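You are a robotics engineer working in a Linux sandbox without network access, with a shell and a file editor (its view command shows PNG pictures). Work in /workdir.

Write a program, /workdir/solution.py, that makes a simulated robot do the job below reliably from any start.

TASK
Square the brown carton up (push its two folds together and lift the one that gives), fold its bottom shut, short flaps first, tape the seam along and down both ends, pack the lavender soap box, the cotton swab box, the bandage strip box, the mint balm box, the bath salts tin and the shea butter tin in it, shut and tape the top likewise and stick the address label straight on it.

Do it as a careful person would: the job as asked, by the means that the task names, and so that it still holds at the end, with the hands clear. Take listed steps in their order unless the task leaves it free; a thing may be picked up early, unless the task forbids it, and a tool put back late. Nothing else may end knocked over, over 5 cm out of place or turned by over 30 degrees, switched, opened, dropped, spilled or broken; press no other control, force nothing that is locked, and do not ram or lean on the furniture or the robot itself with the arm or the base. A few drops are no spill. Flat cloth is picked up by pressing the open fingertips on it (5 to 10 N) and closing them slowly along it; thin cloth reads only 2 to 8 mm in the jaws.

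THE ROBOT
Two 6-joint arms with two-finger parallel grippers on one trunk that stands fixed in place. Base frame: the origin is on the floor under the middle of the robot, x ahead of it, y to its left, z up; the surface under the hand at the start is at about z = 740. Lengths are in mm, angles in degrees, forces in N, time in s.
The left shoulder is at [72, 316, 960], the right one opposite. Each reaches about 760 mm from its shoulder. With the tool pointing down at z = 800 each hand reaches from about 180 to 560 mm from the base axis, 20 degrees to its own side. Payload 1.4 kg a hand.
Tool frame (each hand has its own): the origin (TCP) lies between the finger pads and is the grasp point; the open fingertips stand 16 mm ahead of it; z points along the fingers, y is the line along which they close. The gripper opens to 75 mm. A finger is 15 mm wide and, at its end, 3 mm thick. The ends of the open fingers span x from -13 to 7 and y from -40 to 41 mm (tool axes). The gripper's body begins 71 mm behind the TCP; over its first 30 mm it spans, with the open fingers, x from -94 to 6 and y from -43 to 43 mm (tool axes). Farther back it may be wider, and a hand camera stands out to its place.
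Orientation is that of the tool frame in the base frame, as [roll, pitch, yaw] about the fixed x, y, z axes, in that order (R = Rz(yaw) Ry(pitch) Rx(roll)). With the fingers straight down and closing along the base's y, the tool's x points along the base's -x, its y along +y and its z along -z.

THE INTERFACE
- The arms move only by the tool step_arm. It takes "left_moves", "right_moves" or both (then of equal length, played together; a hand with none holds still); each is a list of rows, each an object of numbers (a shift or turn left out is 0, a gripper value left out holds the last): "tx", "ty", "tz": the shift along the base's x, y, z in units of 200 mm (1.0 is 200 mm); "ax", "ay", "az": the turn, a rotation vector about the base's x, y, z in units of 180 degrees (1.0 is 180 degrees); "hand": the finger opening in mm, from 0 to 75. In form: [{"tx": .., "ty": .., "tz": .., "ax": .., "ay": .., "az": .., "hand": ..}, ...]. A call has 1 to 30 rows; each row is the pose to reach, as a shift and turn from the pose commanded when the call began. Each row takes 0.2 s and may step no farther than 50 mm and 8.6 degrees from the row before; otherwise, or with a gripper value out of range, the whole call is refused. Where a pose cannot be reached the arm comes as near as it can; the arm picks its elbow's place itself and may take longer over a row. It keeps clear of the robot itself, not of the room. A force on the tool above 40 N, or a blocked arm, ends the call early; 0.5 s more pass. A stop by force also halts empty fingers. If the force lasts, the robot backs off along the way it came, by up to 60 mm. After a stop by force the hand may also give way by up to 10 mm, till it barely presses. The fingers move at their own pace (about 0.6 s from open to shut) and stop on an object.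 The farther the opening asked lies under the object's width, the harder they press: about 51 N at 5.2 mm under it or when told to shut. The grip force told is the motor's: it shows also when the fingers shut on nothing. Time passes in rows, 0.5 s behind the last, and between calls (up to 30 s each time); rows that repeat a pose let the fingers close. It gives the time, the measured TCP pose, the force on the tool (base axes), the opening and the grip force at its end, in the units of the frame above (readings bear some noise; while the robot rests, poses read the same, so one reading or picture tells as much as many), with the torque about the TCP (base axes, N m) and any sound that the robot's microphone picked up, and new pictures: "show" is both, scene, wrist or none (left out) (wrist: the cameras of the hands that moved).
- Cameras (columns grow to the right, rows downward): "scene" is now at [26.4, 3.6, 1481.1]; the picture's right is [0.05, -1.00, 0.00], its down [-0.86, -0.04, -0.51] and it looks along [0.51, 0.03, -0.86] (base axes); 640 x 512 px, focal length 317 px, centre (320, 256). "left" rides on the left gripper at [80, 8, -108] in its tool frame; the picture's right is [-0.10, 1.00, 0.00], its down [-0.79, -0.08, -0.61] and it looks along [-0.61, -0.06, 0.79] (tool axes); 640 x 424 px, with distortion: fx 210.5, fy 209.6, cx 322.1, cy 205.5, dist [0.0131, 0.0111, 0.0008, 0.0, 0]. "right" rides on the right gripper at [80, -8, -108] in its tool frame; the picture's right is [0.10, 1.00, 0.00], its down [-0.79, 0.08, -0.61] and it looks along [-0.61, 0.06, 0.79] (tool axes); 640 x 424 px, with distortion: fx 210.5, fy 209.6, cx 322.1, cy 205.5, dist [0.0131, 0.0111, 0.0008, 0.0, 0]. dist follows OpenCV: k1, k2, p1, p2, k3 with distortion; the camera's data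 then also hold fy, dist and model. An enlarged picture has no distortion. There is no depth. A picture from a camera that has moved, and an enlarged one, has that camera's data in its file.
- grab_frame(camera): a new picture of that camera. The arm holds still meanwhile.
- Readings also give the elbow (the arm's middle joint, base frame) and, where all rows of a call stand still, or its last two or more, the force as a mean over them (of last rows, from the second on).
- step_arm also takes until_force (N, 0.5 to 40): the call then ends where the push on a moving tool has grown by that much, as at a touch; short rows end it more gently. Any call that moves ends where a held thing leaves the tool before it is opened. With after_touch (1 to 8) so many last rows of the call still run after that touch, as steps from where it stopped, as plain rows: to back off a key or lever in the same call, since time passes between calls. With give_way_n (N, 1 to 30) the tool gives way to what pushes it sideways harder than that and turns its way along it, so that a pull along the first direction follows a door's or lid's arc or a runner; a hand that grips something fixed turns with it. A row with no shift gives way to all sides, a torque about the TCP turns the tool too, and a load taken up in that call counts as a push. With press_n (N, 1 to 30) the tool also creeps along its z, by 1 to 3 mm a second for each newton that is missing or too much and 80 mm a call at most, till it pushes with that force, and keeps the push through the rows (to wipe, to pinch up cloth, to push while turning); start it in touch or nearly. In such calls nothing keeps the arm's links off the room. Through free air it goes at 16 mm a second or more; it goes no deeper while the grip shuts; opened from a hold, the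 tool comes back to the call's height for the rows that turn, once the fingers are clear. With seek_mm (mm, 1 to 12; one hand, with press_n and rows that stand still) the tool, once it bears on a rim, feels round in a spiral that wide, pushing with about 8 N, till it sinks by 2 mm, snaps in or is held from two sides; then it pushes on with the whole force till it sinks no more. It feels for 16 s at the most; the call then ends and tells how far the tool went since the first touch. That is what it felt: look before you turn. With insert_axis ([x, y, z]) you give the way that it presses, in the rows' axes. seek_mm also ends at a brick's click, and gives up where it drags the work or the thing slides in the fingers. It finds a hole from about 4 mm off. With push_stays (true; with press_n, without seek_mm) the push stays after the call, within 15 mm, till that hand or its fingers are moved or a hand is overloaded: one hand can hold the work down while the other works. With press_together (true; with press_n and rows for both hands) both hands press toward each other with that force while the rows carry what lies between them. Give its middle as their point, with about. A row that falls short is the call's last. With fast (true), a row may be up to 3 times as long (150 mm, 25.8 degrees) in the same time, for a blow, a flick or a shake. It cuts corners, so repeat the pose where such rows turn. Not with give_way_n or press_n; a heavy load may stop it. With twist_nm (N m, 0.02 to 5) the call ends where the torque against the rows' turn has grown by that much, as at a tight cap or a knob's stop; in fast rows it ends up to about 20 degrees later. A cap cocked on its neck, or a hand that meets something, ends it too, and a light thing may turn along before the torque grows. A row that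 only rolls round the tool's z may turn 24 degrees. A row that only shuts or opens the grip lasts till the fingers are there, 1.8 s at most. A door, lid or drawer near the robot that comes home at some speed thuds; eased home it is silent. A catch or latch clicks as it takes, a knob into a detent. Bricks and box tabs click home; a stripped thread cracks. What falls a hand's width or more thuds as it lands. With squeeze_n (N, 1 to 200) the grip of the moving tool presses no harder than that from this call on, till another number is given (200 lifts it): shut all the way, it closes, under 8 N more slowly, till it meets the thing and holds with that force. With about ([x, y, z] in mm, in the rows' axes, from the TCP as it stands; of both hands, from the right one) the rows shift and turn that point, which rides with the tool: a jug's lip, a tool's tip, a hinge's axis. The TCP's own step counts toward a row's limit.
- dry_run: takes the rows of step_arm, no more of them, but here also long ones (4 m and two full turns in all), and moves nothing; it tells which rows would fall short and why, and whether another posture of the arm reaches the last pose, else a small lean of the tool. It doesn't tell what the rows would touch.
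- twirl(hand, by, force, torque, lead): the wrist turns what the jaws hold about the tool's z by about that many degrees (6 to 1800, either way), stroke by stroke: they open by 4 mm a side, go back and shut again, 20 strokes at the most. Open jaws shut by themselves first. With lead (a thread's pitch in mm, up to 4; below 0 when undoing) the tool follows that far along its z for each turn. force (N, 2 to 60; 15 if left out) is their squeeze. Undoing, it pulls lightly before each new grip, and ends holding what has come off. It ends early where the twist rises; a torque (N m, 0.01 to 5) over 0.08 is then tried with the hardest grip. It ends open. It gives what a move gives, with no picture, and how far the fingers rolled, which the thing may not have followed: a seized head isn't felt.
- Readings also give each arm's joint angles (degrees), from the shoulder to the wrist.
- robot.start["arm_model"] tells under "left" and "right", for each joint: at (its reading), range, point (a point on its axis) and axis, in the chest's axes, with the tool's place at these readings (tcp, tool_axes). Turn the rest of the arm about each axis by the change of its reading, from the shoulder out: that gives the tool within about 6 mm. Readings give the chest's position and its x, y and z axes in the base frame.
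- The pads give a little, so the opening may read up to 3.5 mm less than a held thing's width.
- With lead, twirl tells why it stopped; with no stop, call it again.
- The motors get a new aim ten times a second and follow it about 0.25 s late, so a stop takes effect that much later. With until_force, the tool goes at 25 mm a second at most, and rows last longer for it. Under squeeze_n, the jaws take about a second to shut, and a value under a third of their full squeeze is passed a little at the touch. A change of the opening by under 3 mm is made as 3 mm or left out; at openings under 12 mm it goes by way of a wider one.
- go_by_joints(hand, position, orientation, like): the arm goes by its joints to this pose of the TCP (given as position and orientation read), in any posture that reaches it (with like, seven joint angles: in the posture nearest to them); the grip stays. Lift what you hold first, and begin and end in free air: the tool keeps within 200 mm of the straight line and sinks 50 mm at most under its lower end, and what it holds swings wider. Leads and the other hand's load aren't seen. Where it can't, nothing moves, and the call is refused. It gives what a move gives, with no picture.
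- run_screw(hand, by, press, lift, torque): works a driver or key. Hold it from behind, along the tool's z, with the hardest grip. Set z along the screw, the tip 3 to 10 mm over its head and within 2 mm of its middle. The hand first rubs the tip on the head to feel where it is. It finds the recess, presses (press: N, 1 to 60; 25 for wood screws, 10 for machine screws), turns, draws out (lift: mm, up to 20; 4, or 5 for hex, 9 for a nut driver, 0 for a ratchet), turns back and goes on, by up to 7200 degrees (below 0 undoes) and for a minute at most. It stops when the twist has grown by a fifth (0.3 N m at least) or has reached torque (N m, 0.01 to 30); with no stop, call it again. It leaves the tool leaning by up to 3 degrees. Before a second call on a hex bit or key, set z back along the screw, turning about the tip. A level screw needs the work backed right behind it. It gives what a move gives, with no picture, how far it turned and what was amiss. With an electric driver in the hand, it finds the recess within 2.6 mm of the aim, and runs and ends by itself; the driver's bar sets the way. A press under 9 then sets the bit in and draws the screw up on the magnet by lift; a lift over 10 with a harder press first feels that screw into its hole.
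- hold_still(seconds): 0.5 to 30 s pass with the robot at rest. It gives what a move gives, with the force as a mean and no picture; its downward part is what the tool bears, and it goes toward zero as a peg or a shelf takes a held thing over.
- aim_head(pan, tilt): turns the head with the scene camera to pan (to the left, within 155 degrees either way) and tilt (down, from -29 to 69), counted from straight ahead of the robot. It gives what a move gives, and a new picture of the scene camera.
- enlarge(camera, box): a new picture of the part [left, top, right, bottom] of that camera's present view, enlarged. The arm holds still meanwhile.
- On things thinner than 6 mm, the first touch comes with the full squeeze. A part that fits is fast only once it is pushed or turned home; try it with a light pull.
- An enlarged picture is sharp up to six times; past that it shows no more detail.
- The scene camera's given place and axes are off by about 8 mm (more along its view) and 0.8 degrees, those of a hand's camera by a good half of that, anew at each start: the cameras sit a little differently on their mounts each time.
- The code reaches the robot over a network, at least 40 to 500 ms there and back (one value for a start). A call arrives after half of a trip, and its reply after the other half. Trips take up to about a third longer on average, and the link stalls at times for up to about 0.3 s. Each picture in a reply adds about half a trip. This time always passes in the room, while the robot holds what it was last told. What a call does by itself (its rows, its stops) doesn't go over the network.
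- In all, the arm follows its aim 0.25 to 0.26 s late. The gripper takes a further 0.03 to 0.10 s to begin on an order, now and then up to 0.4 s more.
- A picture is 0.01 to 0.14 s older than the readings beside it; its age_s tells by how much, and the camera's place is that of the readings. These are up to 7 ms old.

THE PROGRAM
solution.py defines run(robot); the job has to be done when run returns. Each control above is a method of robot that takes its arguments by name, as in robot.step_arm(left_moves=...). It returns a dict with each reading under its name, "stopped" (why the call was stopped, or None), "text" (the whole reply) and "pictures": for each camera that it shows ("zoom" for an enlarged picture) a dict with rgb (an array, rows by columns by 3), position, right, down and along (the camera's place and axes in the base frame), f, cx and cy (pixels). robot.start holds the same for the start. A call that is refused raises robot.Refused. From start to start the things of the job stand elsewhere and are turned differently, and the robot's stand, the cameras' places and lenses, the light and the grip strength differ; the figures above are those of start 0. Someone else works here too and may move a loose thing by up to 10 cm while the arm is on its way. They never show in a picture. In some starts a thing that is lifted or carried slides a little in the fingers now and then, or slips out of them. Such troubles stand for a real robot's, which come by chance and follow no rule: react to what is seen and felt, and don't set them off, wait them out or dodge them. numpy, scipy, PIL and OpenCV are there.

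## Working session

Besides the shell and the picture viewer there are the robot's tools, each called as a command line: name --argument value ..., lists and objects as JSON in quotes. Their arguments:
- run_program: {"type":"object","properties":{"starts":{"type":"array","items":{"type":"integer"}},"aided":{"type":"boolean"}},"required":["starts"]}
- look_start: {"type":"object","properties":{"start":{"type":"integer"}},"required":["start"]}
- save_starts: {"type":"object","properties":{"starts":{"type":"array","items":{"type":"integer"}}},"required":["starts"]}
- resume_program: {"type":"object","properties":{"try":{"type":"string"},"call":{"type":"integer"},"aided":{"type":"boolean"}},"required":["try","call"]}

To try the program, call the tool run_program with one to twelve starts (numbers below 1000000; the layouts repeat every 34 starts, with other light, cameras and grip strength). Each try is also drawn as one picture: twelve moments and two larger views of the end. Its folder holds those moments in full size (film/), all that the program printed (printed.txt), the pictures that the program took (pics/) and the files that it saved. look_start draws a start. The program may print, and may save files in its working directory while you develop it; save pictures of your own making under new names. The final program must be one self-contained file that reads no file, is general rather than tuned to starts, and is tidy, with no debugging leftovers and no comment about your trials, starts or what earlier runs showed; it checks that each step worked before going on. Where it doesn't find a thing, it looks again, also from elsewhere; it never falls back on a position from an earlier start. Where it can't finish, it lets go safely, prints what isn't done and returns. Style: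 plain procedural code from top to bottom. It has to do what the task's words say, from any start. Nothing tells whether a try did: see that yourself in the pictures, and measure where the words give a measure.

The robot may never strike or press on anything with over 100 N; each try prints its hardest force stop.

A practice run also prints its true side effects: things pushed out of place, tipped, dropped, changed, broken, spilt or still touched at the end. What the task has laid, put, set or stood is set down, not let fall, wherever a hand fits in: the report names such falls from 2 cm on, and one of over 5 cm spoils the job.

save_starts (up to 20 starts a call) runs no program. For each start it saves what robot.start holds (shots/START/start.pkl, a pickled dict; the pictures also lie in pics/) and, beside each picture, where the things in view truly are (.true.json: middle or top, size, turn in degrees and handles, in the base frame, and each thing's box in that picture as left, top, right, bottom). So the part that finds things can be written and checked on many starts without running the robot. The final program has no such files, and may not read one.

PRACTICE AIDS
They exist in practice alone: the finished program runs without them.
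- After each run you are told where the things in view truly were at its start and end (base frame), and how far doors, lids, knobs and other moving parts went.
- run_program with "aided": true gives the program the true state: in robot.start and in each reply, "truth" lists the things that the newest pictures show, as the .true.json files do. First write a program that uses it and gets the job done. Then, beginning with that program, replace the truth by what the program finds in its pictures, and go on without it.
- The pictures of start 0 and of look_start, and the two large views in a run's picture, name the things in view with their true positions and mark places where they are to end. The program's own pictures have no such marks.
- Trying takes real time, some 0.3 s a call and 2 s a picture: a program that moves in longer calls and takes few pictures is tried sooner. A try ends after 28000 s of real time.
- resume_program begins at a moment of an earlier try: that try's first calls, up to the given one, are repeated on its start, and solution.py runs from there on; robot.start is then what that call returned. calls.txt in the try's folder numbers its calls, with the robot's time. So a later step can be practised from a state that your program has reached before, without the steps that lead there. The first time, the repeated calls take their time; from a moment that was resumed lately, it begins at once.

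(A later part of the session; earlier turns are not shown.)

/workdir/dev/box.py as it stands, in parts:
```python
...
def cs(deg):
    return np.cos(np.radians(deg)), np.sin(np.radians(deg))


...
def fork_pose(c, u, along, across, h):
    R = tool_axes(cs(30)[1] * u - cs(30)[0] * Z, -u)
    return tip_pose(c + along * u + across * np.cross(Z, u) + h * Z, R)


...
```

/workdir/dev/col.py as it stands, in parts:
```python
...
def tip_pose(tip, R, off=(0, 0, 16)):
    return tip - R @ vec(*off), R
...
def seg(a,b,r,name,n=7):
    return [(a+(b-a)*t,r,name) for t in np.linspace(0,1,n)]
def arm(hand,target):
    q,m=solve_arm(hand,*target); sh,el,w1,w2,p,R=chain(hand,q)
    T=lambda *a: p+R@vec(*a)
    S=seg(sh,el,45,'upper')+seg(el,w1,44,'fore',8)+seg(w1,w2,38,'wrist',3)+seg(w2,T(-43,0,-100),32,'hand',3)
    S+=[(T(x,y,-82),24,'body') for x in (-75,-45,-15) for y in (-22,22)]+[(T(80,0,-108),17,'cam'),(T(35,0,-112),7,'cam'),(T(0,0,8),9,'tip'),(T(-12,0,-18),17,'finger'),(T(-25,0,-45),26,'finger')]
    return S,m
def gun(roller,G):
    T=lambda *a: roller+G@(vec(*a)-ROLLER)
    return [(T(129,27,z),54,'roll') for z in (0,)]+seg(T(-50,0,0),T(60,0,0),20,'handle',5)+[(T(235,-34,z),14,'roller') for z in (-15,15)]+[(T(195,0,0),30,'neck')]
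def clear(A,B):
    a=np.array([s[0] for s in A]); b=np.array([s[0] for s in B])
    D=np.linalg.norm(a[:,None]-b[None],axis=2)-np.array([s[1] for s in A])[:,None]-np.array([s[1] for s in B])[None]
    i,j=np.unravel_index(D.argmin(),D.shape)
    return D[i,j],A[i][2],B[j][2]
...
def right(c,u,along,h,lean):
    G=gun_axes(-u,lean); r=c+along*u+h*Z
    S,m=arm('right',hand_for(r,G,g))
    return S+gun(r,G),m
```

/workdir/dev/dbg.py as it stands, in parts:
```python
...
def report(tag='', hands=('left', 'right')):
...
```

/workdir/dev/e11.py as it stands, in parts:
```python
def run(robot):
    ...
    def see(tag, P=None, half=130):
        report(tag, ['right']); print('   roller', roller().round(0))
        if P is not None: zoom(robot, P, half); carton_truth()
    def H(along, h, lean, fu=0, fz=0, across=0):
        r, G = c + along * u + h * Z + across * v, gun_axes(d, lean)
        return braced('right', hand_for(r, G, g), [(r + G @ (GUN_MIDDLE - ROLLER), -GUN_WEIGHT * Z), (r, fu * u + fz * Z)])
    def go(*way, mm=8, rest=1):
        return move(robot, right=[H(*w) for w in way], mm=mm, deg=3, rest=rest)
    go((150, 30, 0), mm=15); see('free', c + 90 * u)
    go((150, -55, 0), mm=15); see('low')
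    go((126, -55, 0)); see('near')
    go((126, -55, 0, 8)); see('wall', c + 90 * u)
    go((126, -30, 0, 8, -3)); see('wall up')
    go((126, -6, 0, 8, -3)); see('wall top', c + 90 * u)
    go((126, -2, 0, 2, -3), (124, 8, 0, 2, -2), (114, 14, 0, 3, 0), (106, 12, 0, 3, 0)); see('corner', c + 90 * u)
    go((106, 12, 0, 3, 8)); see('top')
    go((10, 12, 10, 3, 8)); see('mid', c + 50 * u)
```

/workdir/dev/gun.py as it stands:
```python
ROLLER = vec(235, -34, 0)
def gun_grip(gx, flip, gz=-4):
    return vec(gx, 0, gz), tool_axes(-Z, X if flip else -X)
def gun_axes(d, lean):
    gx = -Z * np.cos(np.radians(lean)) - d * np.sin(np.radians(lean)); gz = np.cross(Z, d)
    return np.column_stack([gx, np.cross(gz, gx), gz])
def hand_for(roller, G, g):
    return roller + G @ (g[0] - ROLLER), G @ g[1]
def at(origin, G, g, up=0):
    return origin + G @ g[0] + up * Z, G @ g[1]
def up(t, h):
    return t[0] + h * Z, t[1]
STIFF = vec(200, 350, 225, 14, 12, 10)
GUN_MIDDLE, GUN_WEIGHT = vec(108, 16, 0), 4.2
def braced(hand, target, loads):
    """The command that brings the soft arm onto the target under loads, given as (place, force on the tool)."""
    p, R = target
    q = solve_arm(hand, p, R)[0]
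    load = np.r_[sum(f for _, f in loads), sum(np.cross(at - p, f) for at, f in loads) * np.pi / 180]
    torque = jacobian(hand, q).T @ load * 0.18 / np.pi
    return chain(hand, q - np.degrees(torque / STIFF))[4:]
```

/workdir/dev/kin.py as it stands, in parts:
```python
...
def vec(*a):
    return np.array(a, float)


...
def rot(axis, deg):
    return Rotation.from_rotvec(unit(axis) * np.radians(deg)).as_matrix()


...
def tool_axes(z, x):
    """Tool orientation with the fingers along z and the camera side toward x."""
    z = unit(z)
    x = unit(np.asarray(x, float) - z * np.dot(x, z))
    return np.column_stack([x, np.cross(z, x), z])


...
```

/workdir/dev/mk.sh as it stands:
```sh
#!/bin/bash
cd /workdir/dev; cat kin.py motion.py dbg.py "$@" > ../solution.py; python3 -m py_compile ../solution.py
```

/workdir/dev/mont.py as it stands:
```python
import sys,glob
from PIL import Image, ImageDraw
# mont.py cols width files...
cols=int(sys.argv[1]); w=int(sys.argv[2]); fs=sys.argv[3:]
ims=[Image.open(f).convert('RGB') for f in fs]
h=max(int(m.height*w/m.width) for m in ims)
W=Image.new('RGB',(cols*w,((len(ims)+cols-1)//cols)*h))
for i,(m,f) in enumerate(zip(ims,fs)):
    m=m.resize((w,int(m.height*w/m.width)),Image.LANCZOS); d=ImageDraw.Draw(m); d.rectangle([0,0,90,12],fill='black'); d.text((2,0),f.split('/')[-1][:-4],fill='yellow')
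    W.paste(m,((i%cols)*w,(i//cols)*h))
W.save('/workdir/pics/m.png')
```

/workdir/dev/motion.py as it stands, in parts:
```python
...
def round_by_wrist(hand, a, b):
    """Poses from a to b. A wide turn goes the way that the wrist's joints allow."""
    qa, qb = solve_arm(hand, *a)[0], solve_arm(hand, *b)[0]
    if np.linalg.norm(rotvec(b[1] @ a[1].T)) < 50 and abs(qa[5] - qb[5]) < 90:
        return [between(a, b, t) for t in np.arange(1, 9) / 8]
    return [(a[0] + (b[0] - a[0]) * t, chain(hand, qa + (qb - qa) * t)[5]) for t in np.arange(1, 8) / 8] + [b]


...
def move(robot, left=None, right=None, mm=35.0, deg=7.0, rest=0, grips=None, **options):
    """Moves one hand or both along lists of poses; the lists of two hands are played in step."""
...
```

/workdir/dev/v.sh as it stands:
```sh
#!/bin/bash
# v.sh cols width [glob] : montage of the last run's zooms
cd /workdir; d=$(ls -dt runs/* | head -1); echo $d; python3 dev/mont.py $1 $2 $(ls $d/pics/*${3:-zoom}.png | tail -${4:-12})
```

View /workdir/pics/m.png

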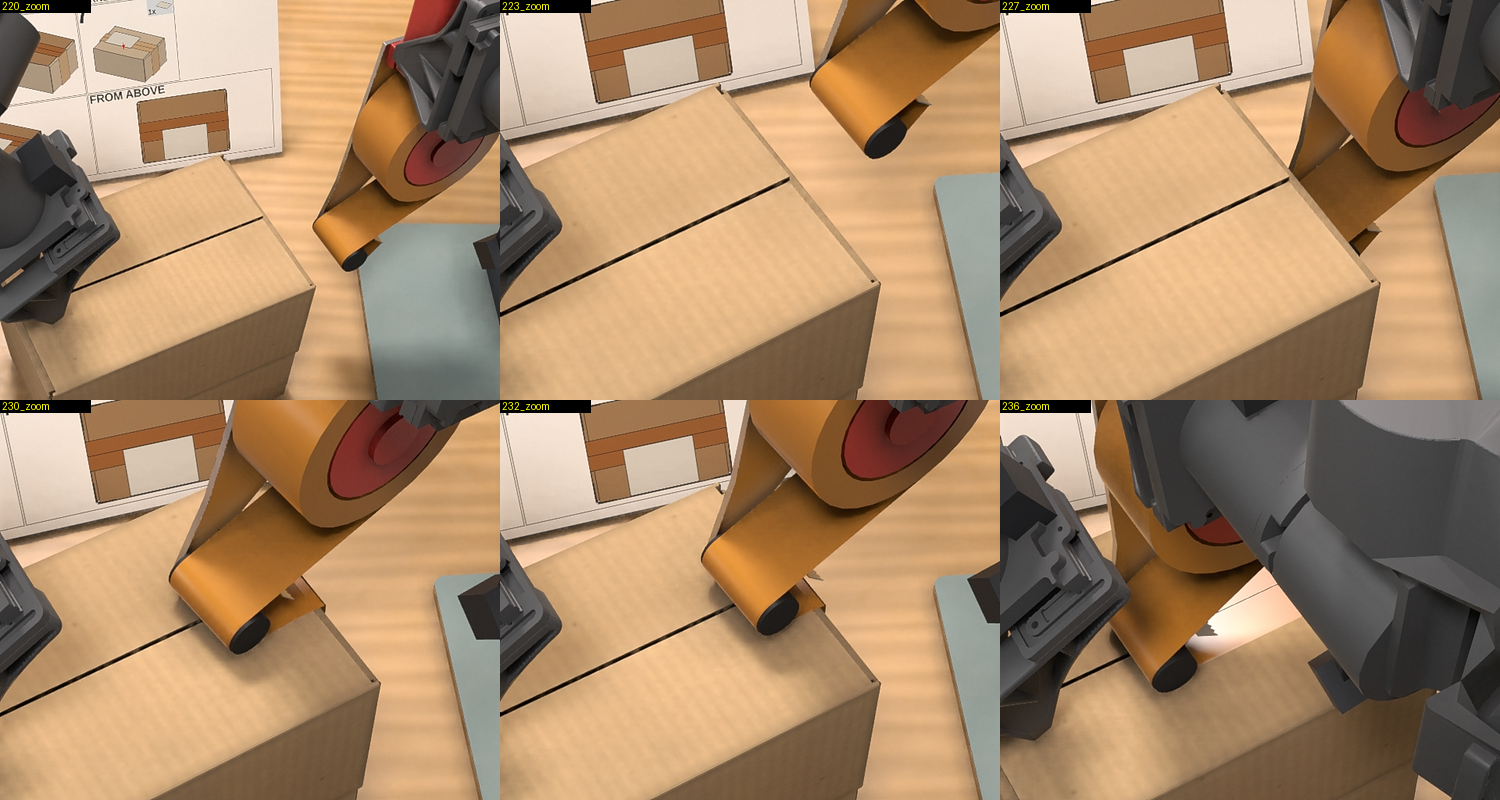

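```bash
cd /workdir/dev; cat > t5.py <<'E'
exec(open('/workdir/dev/col.py').read())
import itertools
for cx,cy,yw in ((437,6,-64),(437,-40,-68),(490,-40,-68),(490,70,-60)):
  for top in (914,):
    c=vec(cx,cy,top); u=rot(Z,yw)@X; v=np.cross(Z,u)
    for L in (55,65,80):
      best=[]
      Rs=[right(c,u,a,h,l) for a,h,l in ((-50,12,L),(-118,10,L),(-126,-50,L),(-135,-50,L-15))]
      for along,across,lean,az,roll in itertools.product((0,40,80),(-50,0),(30,45,60),(-40,-10,-70),(0,-45,45)):
                d=rot(Z,az)@X
                R=tool_axes(cs(lean)[1]*d-cs(lean)[0]*Z,-d)@rot(Z,roll)
                S,m=arm('left',tip_pose(c+along*u+across*v,R))
                if m<4: continue
                cl=min(clear(S,r[0]) for r in Rs)
                best.append((round(cl[0]),cl[1:],L,along,across,lean,az,roll,int(m),int(min(r[1] for r in Rs))))
      best.sort(reverse=True); print(cx,cy,yw,top,best[0],best[1][3:])
E
time python3 t5.py
```

```text
437 6 -64 914 (5, ('fore', 'wrist'), 55, 40, -50, 45, -40, 0, 71, 36) (0, -50, 45, -10, 0, 59, 36)
437 6 -64 914 (5, ('upper', 'wrist'), 65, 0, -50, 45, -10, 0, 59, 34) (0, -50, 45, -40, 0, 61, 34)
437 6 -64 914 (5, ('upper', 'wrist'), 80, 0, -50, 60, -40, 0, 43, 32) (0, -50, 60, -40, 45, 41, 32)
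437 -40 -68 914 (1, ('fore', 'wrist'), 55, 0, -50, 45, -10, 0, 57, 34) (40, -50, 45, -40, 0, 72, 34)
437 -40 -68 914 (16, ('upper', 'wrist'), 65, 0, -50, 45, -10, 0, 57, 32) (40, -50, 45, -40, 45, 74, 32)
437 -40 -68 914 (21, ('upper', 'wrist'), 80, 40, -50, 60, -40, 0, 60, 31) (0, -50, 45, -10, 0, 57, 31)
490 -40 -68 914 (-5, ('upper', 'wrist'), 55, 0, -50, 30, -10, 0, 23, 40) (0, -50, 30, -40, 0, 33, 40)
490 -40 -68 914 (25, ('fore', 'wrist'), 65, 40, -50, 45, -40, 0, 56, 38) (0, -50, 45, -10, 0, 60, 38)
490 -40 -68 914 (36, ('finger', 'roller'), 80, 0, -50, 45, -10, 0, 60, 36) (40, -50, 45, -10, 0, 37, 36)
490 70 -60 914 (4, ('upper', 'wrist'), 55, 0, -50, 30, -10, 0, 48, 26) (40, -50, 45, -10, 0, 66, 26)
490 70 -60 914 (22, ('upper', 'wrist'), 65, 0, -50, 45, -10, 0, 66, 19) (40, -50, 45, -40, 0, 72, 19)
490 70 -60 914 (19, ('upper', 'wrist'), 80, 40, -50, 60, -10, 0, 58, 7) (0, -50, 45, -10, 0, 66, 7)
real	0m1.887s
user	0m1.806s
sys	0m0.089s
```

```bash
cd /workdir/dev; cat > t5.py <<'E'
exec(open('/workdir/dev/col.py').read())
import itertools
for cx,cy,yw in ((437,6,-64),(437,-40,-68),(490,-40,-68),(490,70,-60),(490,70,-70),(490,0,-80)):
  for top in (914,840):
    c=vec(cx,cy,top); u=rot(Z,yw)@X; v=np.cross(Z,u)
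    for L in (65,80):
      best=[]
      Rs=[right(c,u,a,h,l) for a,h,l in ((10,12,L),(-50,12,L),(-85,12,L),(-118,10,L),(-126,-50,L),(-135,-50,45))]
      for along,across,lu,lv,roll in itertools.product((-95,-60,0),(60,),(0,20,35,50),(0,10,20,30),(0,180)):
                R=rot(u,-lv)@rot(v,-lu)@tool_axes(-Z,-u)@rot(Z,roll)
                S,m=arm('left',tip_pose(c+along*u+across*v,R))
                if m<4: continue
                cl=min(clear(S,r[0]) for r in Rs)
                best.append((round(cl[0]),cl[1:],L,along,across,lu,lv,roll,int(m),int(min(r[1] for r in Rs))))
      best.sort(reverse=True); print(cx,cy,yw,top,best[:1])
E
time python3 t5.py
```

```text
437 6 -64 914 [(1, ('body', 'roll'), 65, -95, 60, 50, 30, 0, 33, 34)]
437 6 -64 914 [(-4, ('upper', 'wrist'), 80, -95, 60, 50, 30, 0, 33, 31)]
437 6 -64 840 [(7, ('cam', 'roll'), 65, -60, 60, 50, 30, 0, 34, 24)]
437 6 -64 840 [(10, ('body', 'roll'), 80, -60, 60, 35, 30, 0, 32, 18)]
437 -40 -68 914 [(0, ('upper', 'body'), 65, -60, 60, 50, 30, 0, 34, 32)]
437 -40 -68 914 [(1, ('cam', 'roll'), 80, -60, 60, 50, 30, 0, 34, 27)]
437 -40 -68 840 [(11, ('upper', 'body'), 65, -95, 60, 35, 30, 0, 29, 20)]
437 -40 -68 840 [(10, ('body', 'roll'), 80, -60, 60, 35, 30, 0, 21, 14)]
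490 -40 -68 914 [(-4, ('body', 'roll'), 65, -60, 60, 50, 20, 0, 30, 38)]
490 -40 -68 914 [(-9, ('body', 'roll'), 80, -60, 60, 50, 20, 0, 30, 30)]
490 -40 -68 840 [(7, ('cam', 'roll'), 65, -60, 60, 50, 30, 0, 27, 24)]
490 -40 -68 840 [(1, ('cam', 'roll'), 80, -60, 60, 50, 30, 0, 27, 18)]
490 70 -60 914 [(-12, ('body', 'roll'), 65, -95, 60, 50, 20, 0, 37, 19)]
490 70 -60 914 [(-11, ('upper', 'wrist'), 80, -60, 60, 50, 20, 0, 38, 7)]
490 70 -60 840 [(3, ('upper', 'wrist'), 65, -60, 60, 50, 30, 0, 32, 19)]
490 70 -60 840 [(8, ('body', 'roll'), 80, -95, 60, 35, 30, 0, 19, 1)]
490 70 -70 914 [(-20, ('body', 'roll'), 65, -60, 60, 50, 10, 0, 39, -17)]
490 70 -70 914 [(-13, ('upper', 'wrist'), 80, -95, 60, 50, 20, 0, 20, -31)]
490 70 -70 840 [(-4, ('body', 'roll'), 65, -60, 60, 50, 20, 0, 35, -18)]
490 70 -70 840 [(1, ('body', 'roll'), 80, -95, 60, 50, 30, 0, 17, -36)]
490 0 -80 914 [(-21, ('upper', 'wrist'), 65, -60, 60, 50, 10, 0, 14, -8)]
490 0 -80 914 [(-22, ('body', 'roll'), 80, -60, 60, 50, 10, 0, 14, -23)]
490 0 -80 840 [(-11, ('upper', 'wrist'), 65, -60, 60, 50, 20, 0, 6, -9)]
490 0 -80 840 [(-9, ('body', 'roll'), 80, -60, 60, 50, 20, 0, 6, -28)]
real	0m1.439s
user	0m1.604s
sys	0m0.031s
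```

```bash
cd /workdir/dev; sed -i "s/\[(T(129,27,z),54,'roll') for z in (0,)\]/[(T(129+30*np.cos(a),27+30*np.sin(a),0),27,'roll') for a in np.arange(8)*np.pi\/4]/" col.py; cat > t5.py <<'E'
exec(open('/workdir/dev/col.py').read())
import itertools
trunk=seg(vec(0,0,700),vec(0,0,1450),45,'pole',15)
for cx,cy in ((437,-30),(437,50),(490,-30),(490,70)):
 for yw in (-25,-40,-52,-65):
  out=[]
  for top in (914,840):
    c=vec(cx,cy,top); u=rot(Z,yw)@X; v=np.cross(Z,u)
    m0=min(right(c,u,a,h,l)[1] for a,h,l in ((150,-55,0),(140,20,0),(10,12,10)))
    best=[]
    for L in (60,):
      Rs=[right(c,u,a,h,l) for a,h,l in ((10,12,20),(-50,12,L),(-85,12,L),(-118,10,L),(-126,-50,L),(-135,-50,45))]
      for along,across,lu,lv,roll in itertools.product((-60,0,50),(60,),(-20,0,20,35,50),(10,20,30,45),(0,-90)):
                R=rot(u,-lv)@rot(v,-lu)@tool_axes(-Z,-u)@rot(Z,roll)
                S,m=arm('left',tip_pose(c+along*u+across*v,R))
                if m<4: continue
                cl=min(clear(S+trunk,r[0]) for r in Rs)
                best.append((round(cl[0]),cl[1:],along,lu,lv,roll,int(m),int(min(r[1] for r in Rs)),int(m0)))
    best.sort(reverse=True); out+=best[:1]
  print(cx,cy,yw,*out)
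E
time python3 t5.py
```

```text
437 -30 -25 (29, ('tip', 'roller'), 0, 0, 45, -90, 4, 13, 28) (29, ('pole', 'wrist'), 50, 35, 45, 0, 48, -12, 28)
437 -30 -40 (14, ('pole', 'fore'), 0, 50, 30, 0, 55, 20, 41) (13, ('upper', 'handle'), 0, 35, 45, 0, 39, 3, 29)
437 -30 -52 (8, ('upper', 'handle'), -60, 50, 45, 0, 31, 28, 40) (18, ('pole', 'fore'), -60, 50, 45, 0, 31, 14, 23)
437 -30 -65 (3, ('body', 'roll'), -60, 35, 10, 0, 40, 35, 38) (18, ('upper', 'body'), -60, 35, 20, 0, 45, 27, 18)
437 50 -25 (13, ('pole', 'fore'), 50, 50, 45, 0, 48, 19, 37) (12, ('pole', 'fore'), 50, 50, 45, 0, 48, 1, 37)
437 50 -40 (5, ('pole', 'fore'), -60, 50, 30, 0, 44, 29, 45) (2, ('upper', 'handle'), -60, 50, 30, 0, 44, 16, 30)
437 50 -52 (-1, ('fore', 'handle'), -60, 50, 20, 0, 43, 39, 41) (12, ('pole', 'fore'), -60, 50, 20, 0, 43, 28, 24)
437 50 -65 (-18, ('upper', 'wrist'), -60, 50, 10, 0, 43, 25, 39) (-1, ('upper', 'wrist'), -60, 50, 10, 0, 43, 27, 19)
490 -30 -25 (40, ('tip', 'roller'), 50, 20, 45, -90, 9, 14, 27) (40, ('tip', 'roller'), 50, 20, 45, -90, 17, -10, 27)
490 -30 -40 (29, ('tip', 'roller'), -60, 50, 45, 0, 39, 21, 41) (29, ('tip', 'roller'), -60, 50, 45, 0, 39, 5, 36)
490 -30 -52 (3, ('body', 'roll'), -60, 35, 10, 0, 43, 29, 44) (24, ('fore', 'handle'), -60, 50, 45, 0, 30, 16, 29)
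490 -30 -65 (-12, ('fore', 'handle'), -60, 50, 10, 0, 48, 41, 40) (9, ('fore', 'handle'), 0, 50, 20, 0, 30, 30, 23)
490 70 -25 (29, ('upper', 'handle'), -60, 35, 45, -90, 30, 22, 16) (29, ('tip', 'roller'), -60, 50, 45, 0, 41, 6, 32)
490 70 -40 (6, ('upper', 'handle'), -60, 35, 20, 0, 47, 33, 52) (26, ('body', 'neck'), -60, 50, 30, 0, 41, 21, 38)
490 70 -52 (3, ('body', 'roll'), -60, 35, 10, 0, 42, 44, 46) (22, ('fore', 'handle'), -60, 50, 30, 0, 35, 34, 31)
490 70 -65 (-12, ('upper', 'wrist'), -60, 50, 10, 0, 41, 4, 41) (3, ('upper', 'wrist'), -60, 50, 20, 0, 36, 6, 25)
real	0m3.180s
user	0m3.187s
sys	0m0.101s
```

```bash
cd /workdir/dev; cat > t5.py <<'E'
exec(open('/workdir/dev/col.py').read())
import itertools
trunk=seg(vec(0,0,700),vec(0,0,1450),30,'pole',15)
for alpha in (0,-20,-35):
 g=(vec(58,0,-4),tool_axes(vec(np.sin(np.radians(alpha)),0,-np.cos(np.radians(alpha))),X))
 print('alpha',alpha)
 for cx,cy in ((437,0),(490,-30),(490,70)):
  for yw in (-58,-70):
   out=[]
   for top in (914,840):
    c=vec(cx,cy,top); u=rot(Z,yw)@X; v=np.cross(Z,u)
    m0=min(right(c,u,a,h,l)[1] for a,h,l in ((150,-50,0),(140,20,0),(10,12,10)))
    best=[]
    for L in (60,75):
      Rs=[right(c,u,a,h,l) for a,h,l in ((-50,12,L),(-85,12,L),(-118,10,L),(-126,-50,L),(-135,-50,45))]
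      cand=[(('far',along,lu,lv),along,60,rot(u,-lv)@rot(v,-lu)@tool_axes(-Z,-u)) for along,lu,lv in itertools.product((-60,0),(20,35,50),(10,25,45))]
      for along,lean,az in itertools.product((0,40),(30,45,60),(-40,-10)):
          d=rot(Z,az)@X; cand.append((('near',along,lean,az),along,-50,tool_axes(cs(lean)[1]*d-cs(lean)[0]*Z,-d)))
      for name,along,across,R in cand:
                S,m=arm('left',tip_pose(c+along*u+across*v,R))
                if m<4: continue
                cl=min(clear(S+trunk,r[0]) for r in Rs)
                best.append((round(cl[0]),'/'.join(cl[1:]),L,*name,int(m),int(min(r[1] for r in Rs)),int(m0)))
    best.sort(reverse=True); out+=best[:1]
   print(cx,cy,yw,*out)
E
time python3 t5.py | tr -d "',"
```

```text
alpha 0
437 0 -58 (19 upper/wrist 60 near 0 45 -10 59 37 41) (26 pole/fore 75 near 0 45 -10 59 22 22)
437 0 -70 (10 upper/wrist 75 near 0 45 -10 59 25 35) (25 upper/wrist 75 near 40 45 -10 58 20 19)
490 -30 -58 (32 body/neck 75 near 0 45 -10 60 30 43) (51 fore/fore 75 near 40 45 -10 51 20 27)
490 -30 -70 (26 fore/fore 75 near 40 45 -40 62 35 41) (35 fore/fore 75 near 40 30 -10 23 31 22)
490 70 -58 (15 fore/wrist 60 near 0 45 -10 67 28 45) (29 upper/wrist 75 near 0 45 -10 58 14 30)
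490 70 -70 (32 fore/fore 75 near 0 45 -10 64 -28 42) (47 upper/fore 75 near 40 45 -10 65 -31 25)
alpha -20
437 0 -58 (29 fore/fore 75 near 40 60 -10 48 10 -1) (46 pole/fore 75 near 40 45 -10 59 -2 -18)
437 0 -70 (38 upper/wrist 75 near 40 45 -10 58 16 -4) (58 upper/wrist 75 near 40 30 -10 54 6 -25)
490 -30 -58 (41 fore/body 75 near 40 45 -10 36 9 2) (50 body/cam 75 near 40 45 -10 51 -2 -11)
490 -30 -70 (43 fore/fore 75 near 40 45 -10 43 16 0) (59 fore/fore 75 near 40 30 -10 23 6 -17)
490 70 -58 (45 upper/wrist 75 near 40 45 -10 66 23 7) (53 body/neck 75 near 40 30 -10 57 14 -6)
490 70 -70 (57 fore/fore 75 near 40 45 -10 66 4 2) (61 body/neck 75 near 40 30 -10 59 -2 -12)
alpha -35
437 0 -58 (30 cam/fore 75 near 40 45 -10 59 -7 -28) (36 cam/fore 75 near 40 30 -10 51 -17 -41)
437 0 -70 (32 cam/wrist 75 near 40 30 -40 48 0 -33) (32 cam/wrist 75 near 40 30 -40 63 -8 -48)
490 -30 -58 (40 cam/fore 75 near 40 45 -10 36 -7 -22) (46 cam/wrist 75 near 40 30 -10 15 -18 -32)
490 -30 -70 (38 cam/fore 75 near 40 30 -10 6 0 -26) (38 cam/fore 75 near 40 30 -10 23 -9 -39)
490 70 -58 (39 cam/fore 75 near 40 30 -10 42 7 -16) (39 cam/fore 75 near 40 30 -10 57 0 -26)
490 70 -70 (33 cam/wrist 75 near 40 30 -40 49 17 -22) (33 cam/wrist 75 near 40 30 -40 64 11 -33)
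real	0m2.374s
user	0m2.358s
sys	0m0.101s
```

```bash
cd /workdir/dev; cat > t6.py <<'E'
exec(open('/workdir/dev/col.py').read())
exec(open('/workdir/dev/motion.py').read())
def slant(lean,az):
    d=rot(Z,az)@X; return tool_axes(cs(lean)[1]*d-cs(lean)[0]*Z,-d)
def sweep_clear(ways,others,hand='left'):
    out=[]
    for a,b in zip(ways,ways[1:]):
        ps=round_by_wrist(hand,a,b); r=[(min(clear(arm(hand,p)[0],o) for o in others),arm(hand,p)[1]) for p in ps]
        cl=min(x[0] for x in r); out.append((round(cl[0]),'/'.join(cl[1:]),int(min(x[1] for x in r))))
    return out
for cx,cy,yw in ((437,6,-64),(430,-40,-66),(490,-30,-66),(490,70,-60)):
  for top in (914,840):
    c=vec(cx,cy,top); u=rot(Z,yw)@X; v=np.cross(Z,u)
    W=tip_pose(vec(470,400,top+170),slant(55,5))
    a=sweep_clear([fork_pose(c,u,-85,0,0),fork_pose(c,u,-110,0,70),W],[right(c,u,10,12,5)[0]])
    b=min(clear(arm('left',W)[0],right(c,u,al,12,l)[0]) for al,l in ((0,15),(-10,30),(-20,45),(-30,60),(-40,75)))
    way=[W,tip_pose(c-100*u+70*v+190*Z,slant(62,-10)),tip_pose(c+20*u-40*v+130*Z,slant(55,-15)),tip_pose(c+20*u-50*v,slant(48,-15))]
    d=sweep_clear(way,[right(c,u,-40,12,75)[0]])
    e=[clear(arm('left',way[-1])[0],right(c,u,*k)[0]) for k in ((-118,10,75),(-126,-50,65),(-135,-50,40))]
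    print(cx,cy,yw,top,a,(round(b[0]),b[1:]),d,[(round(x[0]),'/'.join(x[1:])) for x in e])
E
python3 t6.py | tr -d "',"
```

```text
437 6 -64 914 [(56 body/roll 33) (104 body/body 36)] (85 (cam handle)) [(24 cam/handle 56) (28 cam/body 57) (36 cam/cam 58)] [(-4 upper/wrist) (14 upper/wrist) (22 fore/fore)]
437 6 -64 840 [(56 body/roll 50) (104 body/body 53)] (85 (cam handle)) [(24 cam/handle 51) (28 cam/body 56) (36 fore/fore 58)] [(18 upper/wrist) (36 upper/wrist) (25 fore/fore)]
430 -40 -66 914 [(56 body/roll 34) (110 body/body 37)] (122 (cam handle)) [(22 cam/handle 56) (30 cam/body 51) (38 fore/fore 54)] [(10 upper/wrist) (29 upper/wrist) (20 fore/fore)]
430 -40 -66 840 [(56 body/roll 51) (110 body/body 54)] (122 (cam handle)) [(22 cam/handle 52) (30 cam/body 54) (28 fore/fore 55)] [(35 upper/wrist) (44 fore/fore) (21 fore/fore)]
490 -30 -66 914 [(56 body/roll 29) (108 body/body 34)] (117 (cam handle)) [(24 cam/body 57) (30 cam/body 39) (37 fore/fore 43)] [(36 upper/wrist) (54 fore/fore) (15 fore/fore)]
490 -30 -66 840 [(56 body/roll 45) (108 body/body 50)] (117 (cam handle)) [(24 cam/body 56) (30 cam/body 60) (34 fore/fore 60)] [(46 fore/fore) (52 fore/fore) (19 fore/fore)]
490 70 -60 914 [(56 body/roll 30) (95 body/body 33)] (41 (cam handle)) [(22 cam/handle 56) (26 cam/body 62) (26 cam/cam 64)] [(17 upper/wrist) (30 upper/wrist) (23 fore/fore)]
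490 70 -60 840 [(56 body/roll 46) (95 body/body 50)] (41 (cam handle)) [(22 cam/handle 55) (26 cam/body 58) (26 cam/cam 58)] [(34 upper/wrist) (48 upper/wrist) (34 fore/fore)]
```

```bash
cd /workdir/dev; python3 - <<'E'
s=open('e11.py').read()
s=s[:s.index("    go((150, 30, 0)")]
s+='''    go((150, -55, 0), mm=15)
    go((126, -55, 0))
    go((124, -55, 0, 7)); see('wall')
    go((122, -22, 0, 7, -2)); see('wall up')
    go((122, -14, 0, 3, -2), (122, 4, 0, 2, -2), (110, 12, 0, 1, 0), (100, 8, 0, 1, 0)); see('corner', c + 90 * u)
    go((100, 7, 0, 0, 9)); see('top')
    go((10, 7, 5, 1, 9)); see('mid', c + 50 * u)
    W = tip_pose(vec(470, 400, c[2] + 170), slant(55, 5))
    move(robot, left=[fork_pose(c, u, -110, 0, 70), W], grips={'left': 0}); see('left off')
    go((0, 7, 15, 1, 10), (-10, 7, 30, 1, 10), (-20, 7, 45, 1, 10), (-30, 7, 60, 1, 10), (-40, 7, 72, 1, 10)); see('leant', c - 50 * u, 250)
    move(robot, left=[tip_pose(c - 100 * u + 70 * v + 200 * Z, slant(62, -10)), tip_pose(c + 20 * u - 40 * v + 130 * Z, slant(55, -15)), tip_pose(c + 20 * u - 50 * v + 20 * Z, slant(48, -15))], mm=25)
    report('over', ['left'])
    t = tip_pose(c + 20 * u - 50 * v, slant(48, -15))
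    move(robot, left=braced('left', t, [(t[0], 15 * Z)]), mm=6, rest=1); report('hold', ['left']); see('hold', c - 50 * u, 250)
    go((-108, 7, 70, 1, 9)); see('edge')
    go((-112, 7, 70, 1, 2), (-124, 4, 68, 0, 1), (-128, -10, 65, 0, 1), (-126, -16, 65, 0, 1)); see('round', c - 110 * u)
    go((-126, -16, 65, -7, 0)); see('last wall')
    go((-126, -50, 62, -7, 2)); see('down', c - 110 * u)
    for lean in (50, 42, 35, 28):
        go((-126, -50, lean, -5, 0)); see(f'cut {lean}')
    go((-170, -50, 45)); see('off', c - 110 * u)
def slant(lean, az):
    d = rot(Z, az) @ X
    return tool_axes(cs(lean)[1] * d - cs(lean)[0] * Z, -d)
'''
open('e11.py','w').write(s)
E
./mk.sh box.py gun.py e11.py
```

```text
(no output)
```

resume_program --try "038_start0" --call 184 --aided true

```text
start 0: the program ran to its end; ended at 376 s after 29 calls; force stops 0; side effects: cp gun is still touched; care carton front bottom is still touched; picture: runs/042_start0/film.png
truly, at the start (base frame, mm): brown carton middle [428.0, 104.0, 742.0], turned -101.0 degrees; lavender soap box middle [505.0, 297.0, 763.0], turned 178.0 degrees; brown carton inside top [387.0, 111.0, 818.0], turned -101.0 degrees; cotton swab box middle [395.0, 300.0, 764.0], turned 178.0 degrees; bandage strip box middle [507.0, 382.0, 762.0], turned 178.0 degrees; mint balm box middle [397.0, 385.0, 766.0], turned 178.0 degrees; bath salts tin middle [510.0, 462.0, 773.0], turned 178.0 degrees; shea butter tin middle [400.0, 465.0, 766.0], turned 178.0 degrees; address label middle [480.0, -398.0, 824.0], turned -90.0 degrees; brown carton back bottom flap middle [316.0, -28.0, 751.0], turned to 0.0 degrees (shut 90.0, open 0.0); brown carton right bottom flap middle [313.0,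 -63.0, 744.0], turned to -0.0 degrees (shut 90.0, open 0.0); brown carton front bottom flap middle [343.0, 120.0, 742.0], turned to 0.0 degrees (shut 90.0, open 0.0); brown carton back wall middle [401.0, -44.0, 751.0], turned to 178.0 degrees (shut 90.0, open 0.0); brown carton left bottom flap middle [354.0, 153.0, 748.0], turned to 0.0 degrees (shut 90.0, open 0.0); brown carton left wall middle [435.0, 138.0, 748.0], turned to 2.0 degrees (shut 90.0, open 0.0); brown carton back top flap middle [485.0, -60.0, 751.0], turned to 0.0 degrees (shut 90.0, open 0.0)
truly, at the end (base frame, mm): brown carton middle [368.0, -28.0, 864.0], turned -64.0 degrees; lavender soap box middle [505.0, 297.0, 763.0], turned 178.0 degrees; brown carton inside top [437.0, 6.0, 906.0], turned -64.0 degrees; cotton swab box middle [395.0, 300.0, 764.0], turned 178.0 degrees; bandage strip box middle [507.0, 382.0, 762.0], turned 178.0 degrees; mint balm box middle [397.0, 385.0, 766.0], turned 178.0 degrees; bath salts tin middle [510.0, 462.0, 773.0], turned 178.0 degrees; shea butter tin middle [400.0, 465.0, 766.0], turned 178.0 degrees; address label middle [480.0, -398.0, 824.0], turned -90.0 degrees; brown carton front bottom flap middle [402.0, -11.0, 912.0], turned to 90.3 degrees (shut 90.0, open 0.0); red tape gun middle [343.0, 183.0, 1031.0], turned -69.0 degrees; brown carton back bottom flap middle [472.0, 22.0, 912.0], turned to 89.8 degrees (shut 90.0, open 0.0); brown carton left bottom flap middle [404.0, 71.0, 908.0], turned to 90.0 degrees (shut 90.0, open 0.0); brown carton back wall middle [506.0, 39.0, 864.0], turned to 90.6 degrees (shut 90.0, open 0.0); brown carton front top flap middle [368.0, -28.0, 778.0], turned to 0.1 degrees (shut 90.0, open 0.0); brown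 carton left wall middle [388.0, 105.0, 864.0], turned to 89.4 degrees (shut 90.0, open 0.0)
truly, parts that move: brown carton back bottom flap turns from 90 (shut) to 0 (open) degrees: 0 at the start, 0 to 89.9 on the way, 89.8 at the end; brown carton right bottom flap turns from 90 (shut) to 0 (open) degrees: -0 at the start, -0 to 90 on the way, 90 at the end; brown carton front bottom flap turns from 90 (shut) to 0 (open) degrees: 0 at the start, 0 to 90.3 on the way, 90.3 at the end; brown carton back wall turns from 90 (shut) to 0 (open) degrees: 178 at the start, 90.6 to 178 on the way, 90.6 at the end; brown carton left bottom flap turns from 90 (shut) to 0 (open) degrees: 0 at the start, 0 to 90 on the way, 90 at the end; brown carton left wall turns from 90 (shut) to 0 (open) degrees: 2 at the start, 2 to 89.4 on the way, 89.4 at the end; brown carton back top flap turns from 90 (shut) to 0 (open) degrees: 0 at the start, 0 to 0 on the way, 0 at the end; brown carton left top flap turns from 90 (shut) to 0 (open) degrees: 1 at the start, 1 to 1 on the way, 1 at the end
] F[ 0.  0. 15.] g0
[359.7] hold | r p[ 355.  186. 1007.] e[ 4. -3.  9.] a[-9. -4.  0.] F[ 2. -3.  7.] g22
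   roller [-42.   4.   6.  72.]
   T: c[368.0, -29.0, 864.0] y-64.0 t90 sz[220.0, 96.0, 4.0] fbf=90 rbf=90 bbf=90 lbf=90 rw=89 bw=91 
[362.5] edge | r p[ 330.  235. 1013.] e[0. 0. 0.] a[0. 0. 0.] F[ 0. -5.  6.] g22 STOP right hand out of reach, approached as far as the arm can: row 9 (row 9: the arm would meet the other arm; short by 10.0 mm and 0.0 degrees) heard=rip
   roller [-100.    2.    9.   70.]
[363.5] round | r p[ 330.  235. 1013.] e[0. 0. 0.] a[0. 0. 0.] F[-0. -6.  6.] g22 STOP right hand out of reach, approached as far as the arm can: row 1 (row 1: the arm would meet the other arm; short by 6.0 mm and 1.0 degrees)
   roller [-100.    2.    9.   70.]
   T: c[368.0, -29.0, 864.0] y-64.0 t90 sz[220.0, 96.0, 4.0] fbf=90 rbf=90 bbf=90 lbf=90 bw=91 ftf=0 
[364.8] last wall | r p[ 329.  236. 1013.] e[0. 0. 0.] a[0. 0. 0.] F[ 0. -5.  6.] g22 STOP right hand out of reach, approached as far as the arm can: row 1 (row 1: the arm would meet the other arm; short by 4.0 mm and 2.0 degrees)
   roller [-100.    2.    9.   70.]
[366.7] down | r p[334. 232. 985.] e[-3. 10.  8.] a[-5. -2.  3.] F[-0. -1. 10.] g24 heard=rip
   roller [-90.  -8. -10.  74.]
   T: c[366.0, -29.0, 864.0] y-64.0 t90 sz[220.0, 96.0, 4.0] fbf=90 rbf=90 bbf=90 lbf=90 bw=91 ftf=2 
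[369.0] cut 50 | r p[ 344.  208. 1016.] e[-2.  3.  8.] a[-5. -2.  1.] F[-1.  4. 12.] g24
   roller [-83.  -8.  -8.  63.]
[370.7] cut 42 | r p[ 353.  188. 1036.] e[-2.  3. 14.] a[-4. -3.  1.] F[-2.  4. 14.] g24
   roller [-78.  -3.  -8.  54.]
[371.9] cut 35 | r p[ 357.  182. 1042.] e[0. 0. 0.] a[0. 0. 0.] F[-2.  3. 16.] g25 STOP right hand out of reach, approached as far as the arm can: row 2 (row 2: the arm would meet the other arm; short by 7.0 mm and 2.0 degrees)
   roller [-78.  -1.  -8.  51.]
[372.8] cut 28 | r p[ 357.  181. 1042.] e[0. 0. 0.] a[0. 0. 0.] F[-3.  2. 15.] g25 STOP right hand out of reach, approached as far as the arm can: row 1 (row 1: the arm would meet the other arm; short by 5.0 mm and 2.0 degrees)
   roller [-78.  -0.  -9.  51.]
[375.4] off | r p[ 337.  224. 1027.] e[0. 0. 0.] a[0. 0. 0.] F[ 1. -4. 16.] g28 STOP right hand out of reach, approached as far as the arm can: row 9 (row 9: the arm would meet the other arm; short by 10.0 mm and 1.0 degrees)
   roller [-122.   -3.  -21.   52.]
   T: c[368.0, -28.0, 864.0] y-64.0 t90 sz[220.0, 96.0, 4.0] fbf=90 rbf=90 bbf=90 lbf=90 bw=91 ftf=0
```

```bash
cd /workdir; dev/v.sh 4 450 zoom 8
```

```text
runs/042_start0
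```

View /workdir/pics/m.png

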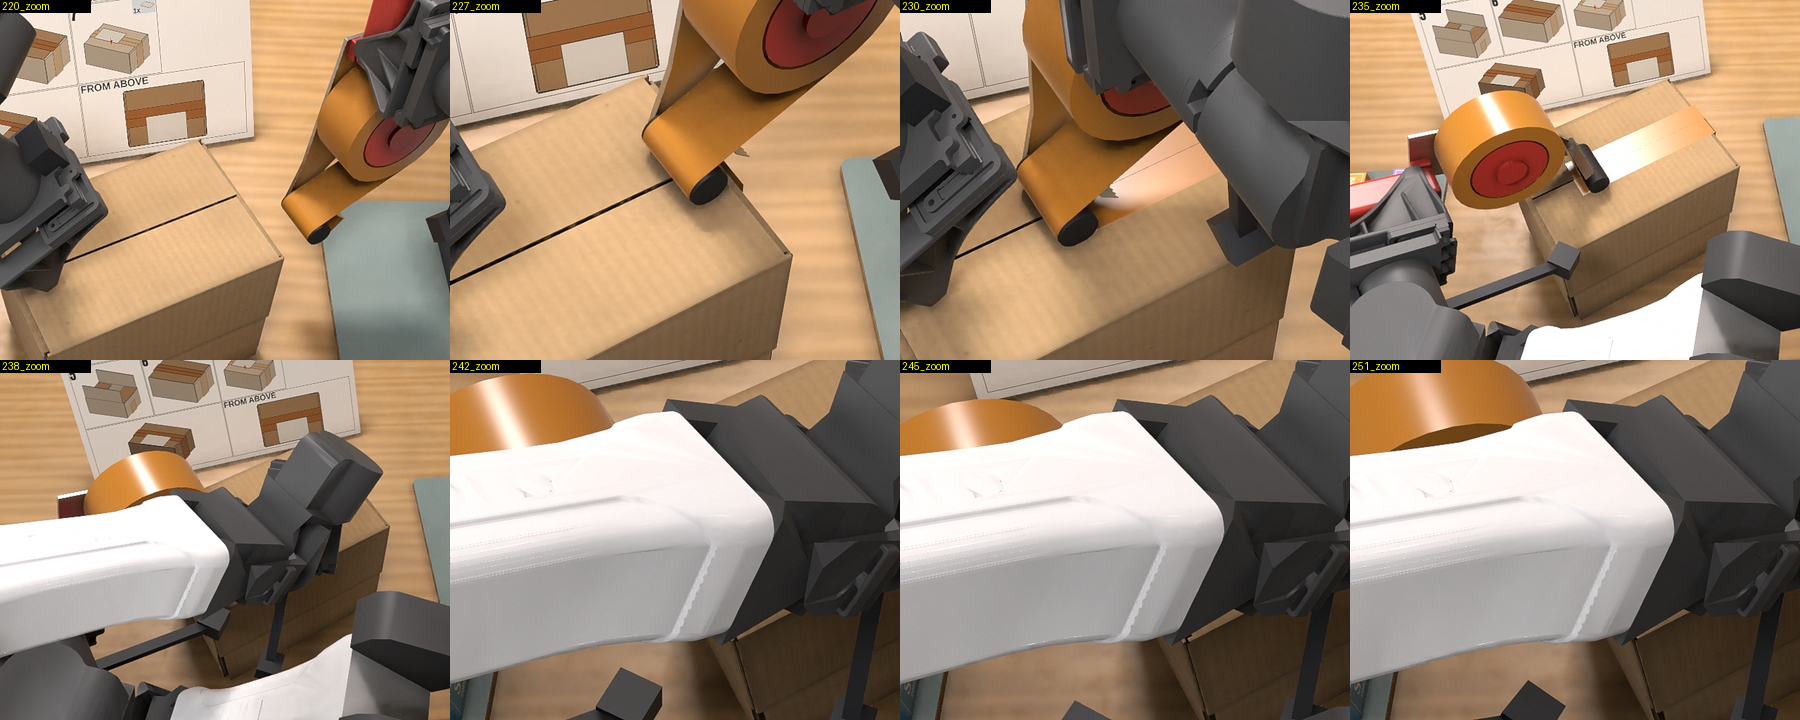

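```bash
cd /workdir; grep -v "T:" runs/042_start0/printed.txt | head -18 | cut -c1-170; python3 - <<'E'
from PIL import Image
im=Image.open('/workdir/runs/042_start0/pics/235_zoom.png'); print(im.size); im.crop((0,90,560,400)).resize((1400,775),Image.LANCZOS).save('/workdir/pics/m.png')
E
```

```text
[328.0] wall | r p[ 508. -132. 1033.] e[ 10. -26. -19.] a[-8. -0. -6.] F[ 7. -6. -5.] g22
   roller [121.  -1. -56.  -0.]
[330.2] wall up | r p[ 510. -129. 1074.] e[ 12. -24. -23.] a[-9.  0. -6.] F[ 4. -8. -7.] g22 heard=rip
   roller [120.   6. -15.   0.]
[332.8] corner | r p[ 499. -108. 1099.] e[ -1.  -0. -21.] a[-1.  5.  1.] F[-0. -2. -4.] g22
   roller [91.  2. 11. -2.]
[335.4] top | r p[ 498. -112. 1093.] e[ 2.  3. 23.] a[ 5. -3.  1.] F[-1.  1.  5.] g22 heard=rip
   roller [96. -3.  5. -1.]
[339.1] mid | r p[ 452.  -16. 1097.] e[ 4.  2. 25.] a[ 5. -4. -0.] F[-1. -3.  6.] g22 heard=rip, rip
   roller [ 5. -0.  6.  4.]
[342.8] left off | r p[ 452.  -16. 1097.] e[ 4.  3. 25.] a[ 5. -4. -0.] F[-2. -2.  6.] g22 heard=rip
   roller [4. 0. 6. 4.]
[350.9] leant | r p[ 356.  186. 1007.] e[ 4. -4.  9.] a[-9. -4.  0.] F[ 0. -4.  7.] g22 heard=rip
   roller [-41.   4.   6.  72.]
[356.5] over | l p[390. -30. 944.] e[ 1.  1. -1.] a[ 0. -0. -0.] F[-1. -1.  2.] g0
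[359.7] hold | l p[392. -33. 922.] e[ 31. -24.  31.] a[-7. -9.  2.] F[ 0.  0. 15.] g0
[359.7] hold | r p[ 355.  186. 1007.] e[ 4. -3.  9.] a[-9. -4.  0.] F[ 2. -3.  7.] g22
   roller [-42.   4.   6.  72.]
(640, 512)
```

View /workdir/pics/m.png

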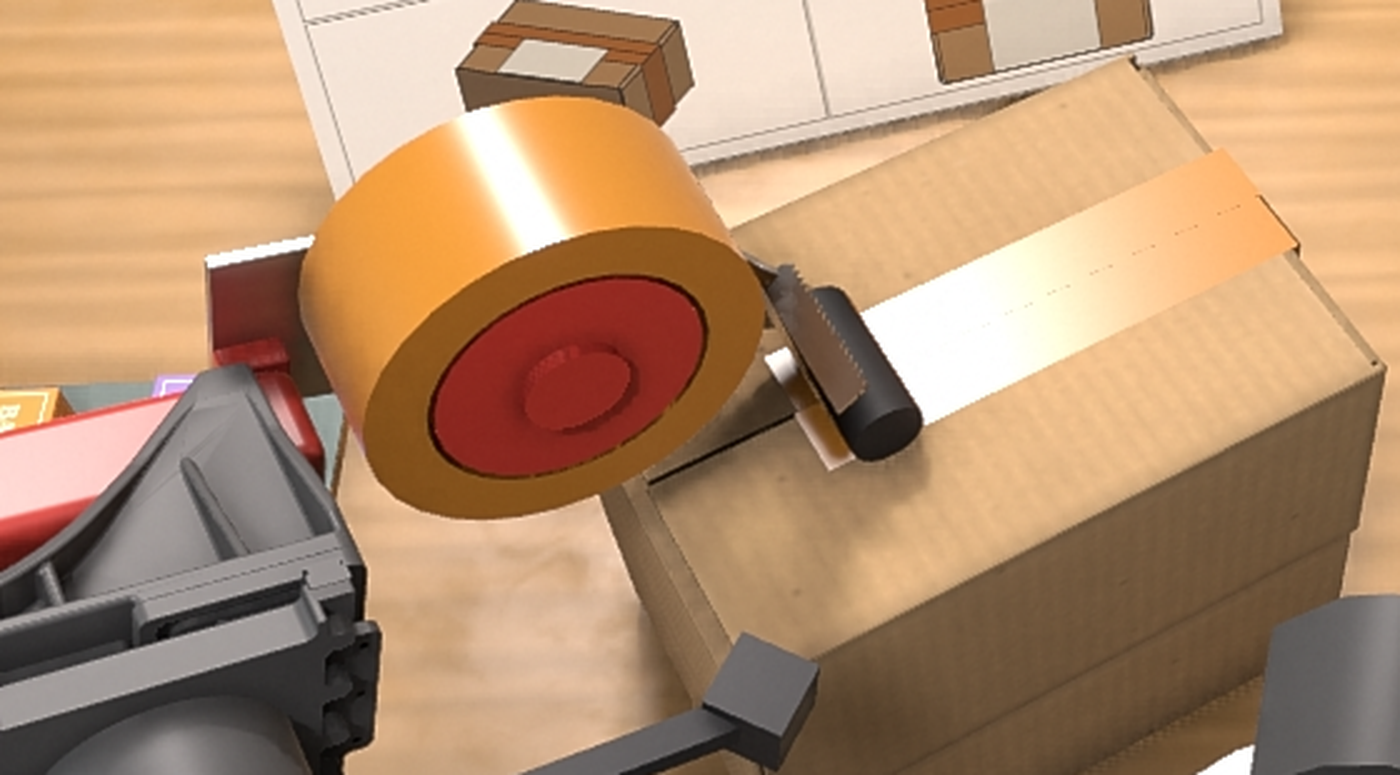

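```bash
cd /workdir/dev
cat > t7.py <<'E'
exec(open('/workdir/dev/col.py').read())
from scipy.optimize import differential_evolution
def slant(lean,az,roll=0):
    d=rot(Z,az)@X; return tool_axes(cs(lean)[1]*d-cs(lean)[0]*Z,-d)@rot(Z,roll)
c=vec(437,6,914); u=rot(Z,-64)@X; v=np.cross(Z,u)
L=arm('left',tip_pose(c+20*u-50*v,slant(48,-15)))[0]
print([ (k,clear(L,[s for s in right(c,u,*k)[0]])) for k in ((-100,9,70),(-78,-8,51),(-122,-21,52))])
for cx,cy,yw in ((450,-35,-66),(485,25,-64),(485,-60,-68)):
    c=vec(cx,cy,914); u=rot(Z,yw)@X; v=np.cross(Z,u)
    for LL in (58,70,82):
      Rs=[right(c,u,a,h,l)[0] for a,h,l in ((-60,12,LL),(-116,10,LL),(-126,-16,LL),(-126,-50,LL))]
      Rs=[s for r in Rs for s in r]
      def f(x,show=False):
        S,m=arm('left',tip_pose(c+x[0]*u+x[1]*v,slant(*x[2:])))
        cl=clear(S,Rs)
        low=min(s[0][2]-s[1] for s in S if s[2] in('cam','body'))-914
        return (round(cl[0]),cl[1:],int(m),int(low)) if show else -min(cl[0],m*4,low*4)
      r=differential_evolution(f,[(-90,95),(-65,65),(0,70),(-120,30),(-90,90)],popsize=8,maxiter=30,seed=1,polish=False)
      print(cx,cy,yw,LL,r.x.round(0),f(r.x,True),flush=True)
E
time python3 t7.py | tr -d "',"
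```

```text
[((-100 9 70) (np.float64(15.010150024255069) upper wrist)) ((-78 -8 51) (np.float64(10.185774691651048) fore fore)) ((-122 -21 52) (np.float64(24.13379067194181) upper wrist))]
450 -35 -66 58 [-10. -63.  35. -20.  -4.] (24 (fore wrist) 53 38)
450 -35 -66 70 [ -5. -64.  46. -26.  -3.] (32 (upper wrist) 69 12)
450 -35 -66 82 [-12. -64.  46. -29.  -9.] (32 (upper wrist) 66 11)
485 25 -64 58 [-16. -64.  34. -11.   4.] (26 (upper wrist) 51 42)
485 25 -64 70 [ -4. -63.  44. -23.  -1.] (34 (upper wrist) 68 15)
485 25 -64 82 [-13. -64.  48.  -7. -19.] (36 (upper wrist) 60 9)
485 -60 -68 58 [-27. -63.  33. -19.   3.] (17 (fore wrist) 45 44)
485 -60 -68 70 [  1. -65.  39. -22.  -8.] (39 (fore fore) 52 28)
485 -60 -68 82 [ 22. -62.  45. -25. -12.] (51 (body neck) 59 14)
real	0m8.559s
user	0m8.210s
sys	0m0.179s
```

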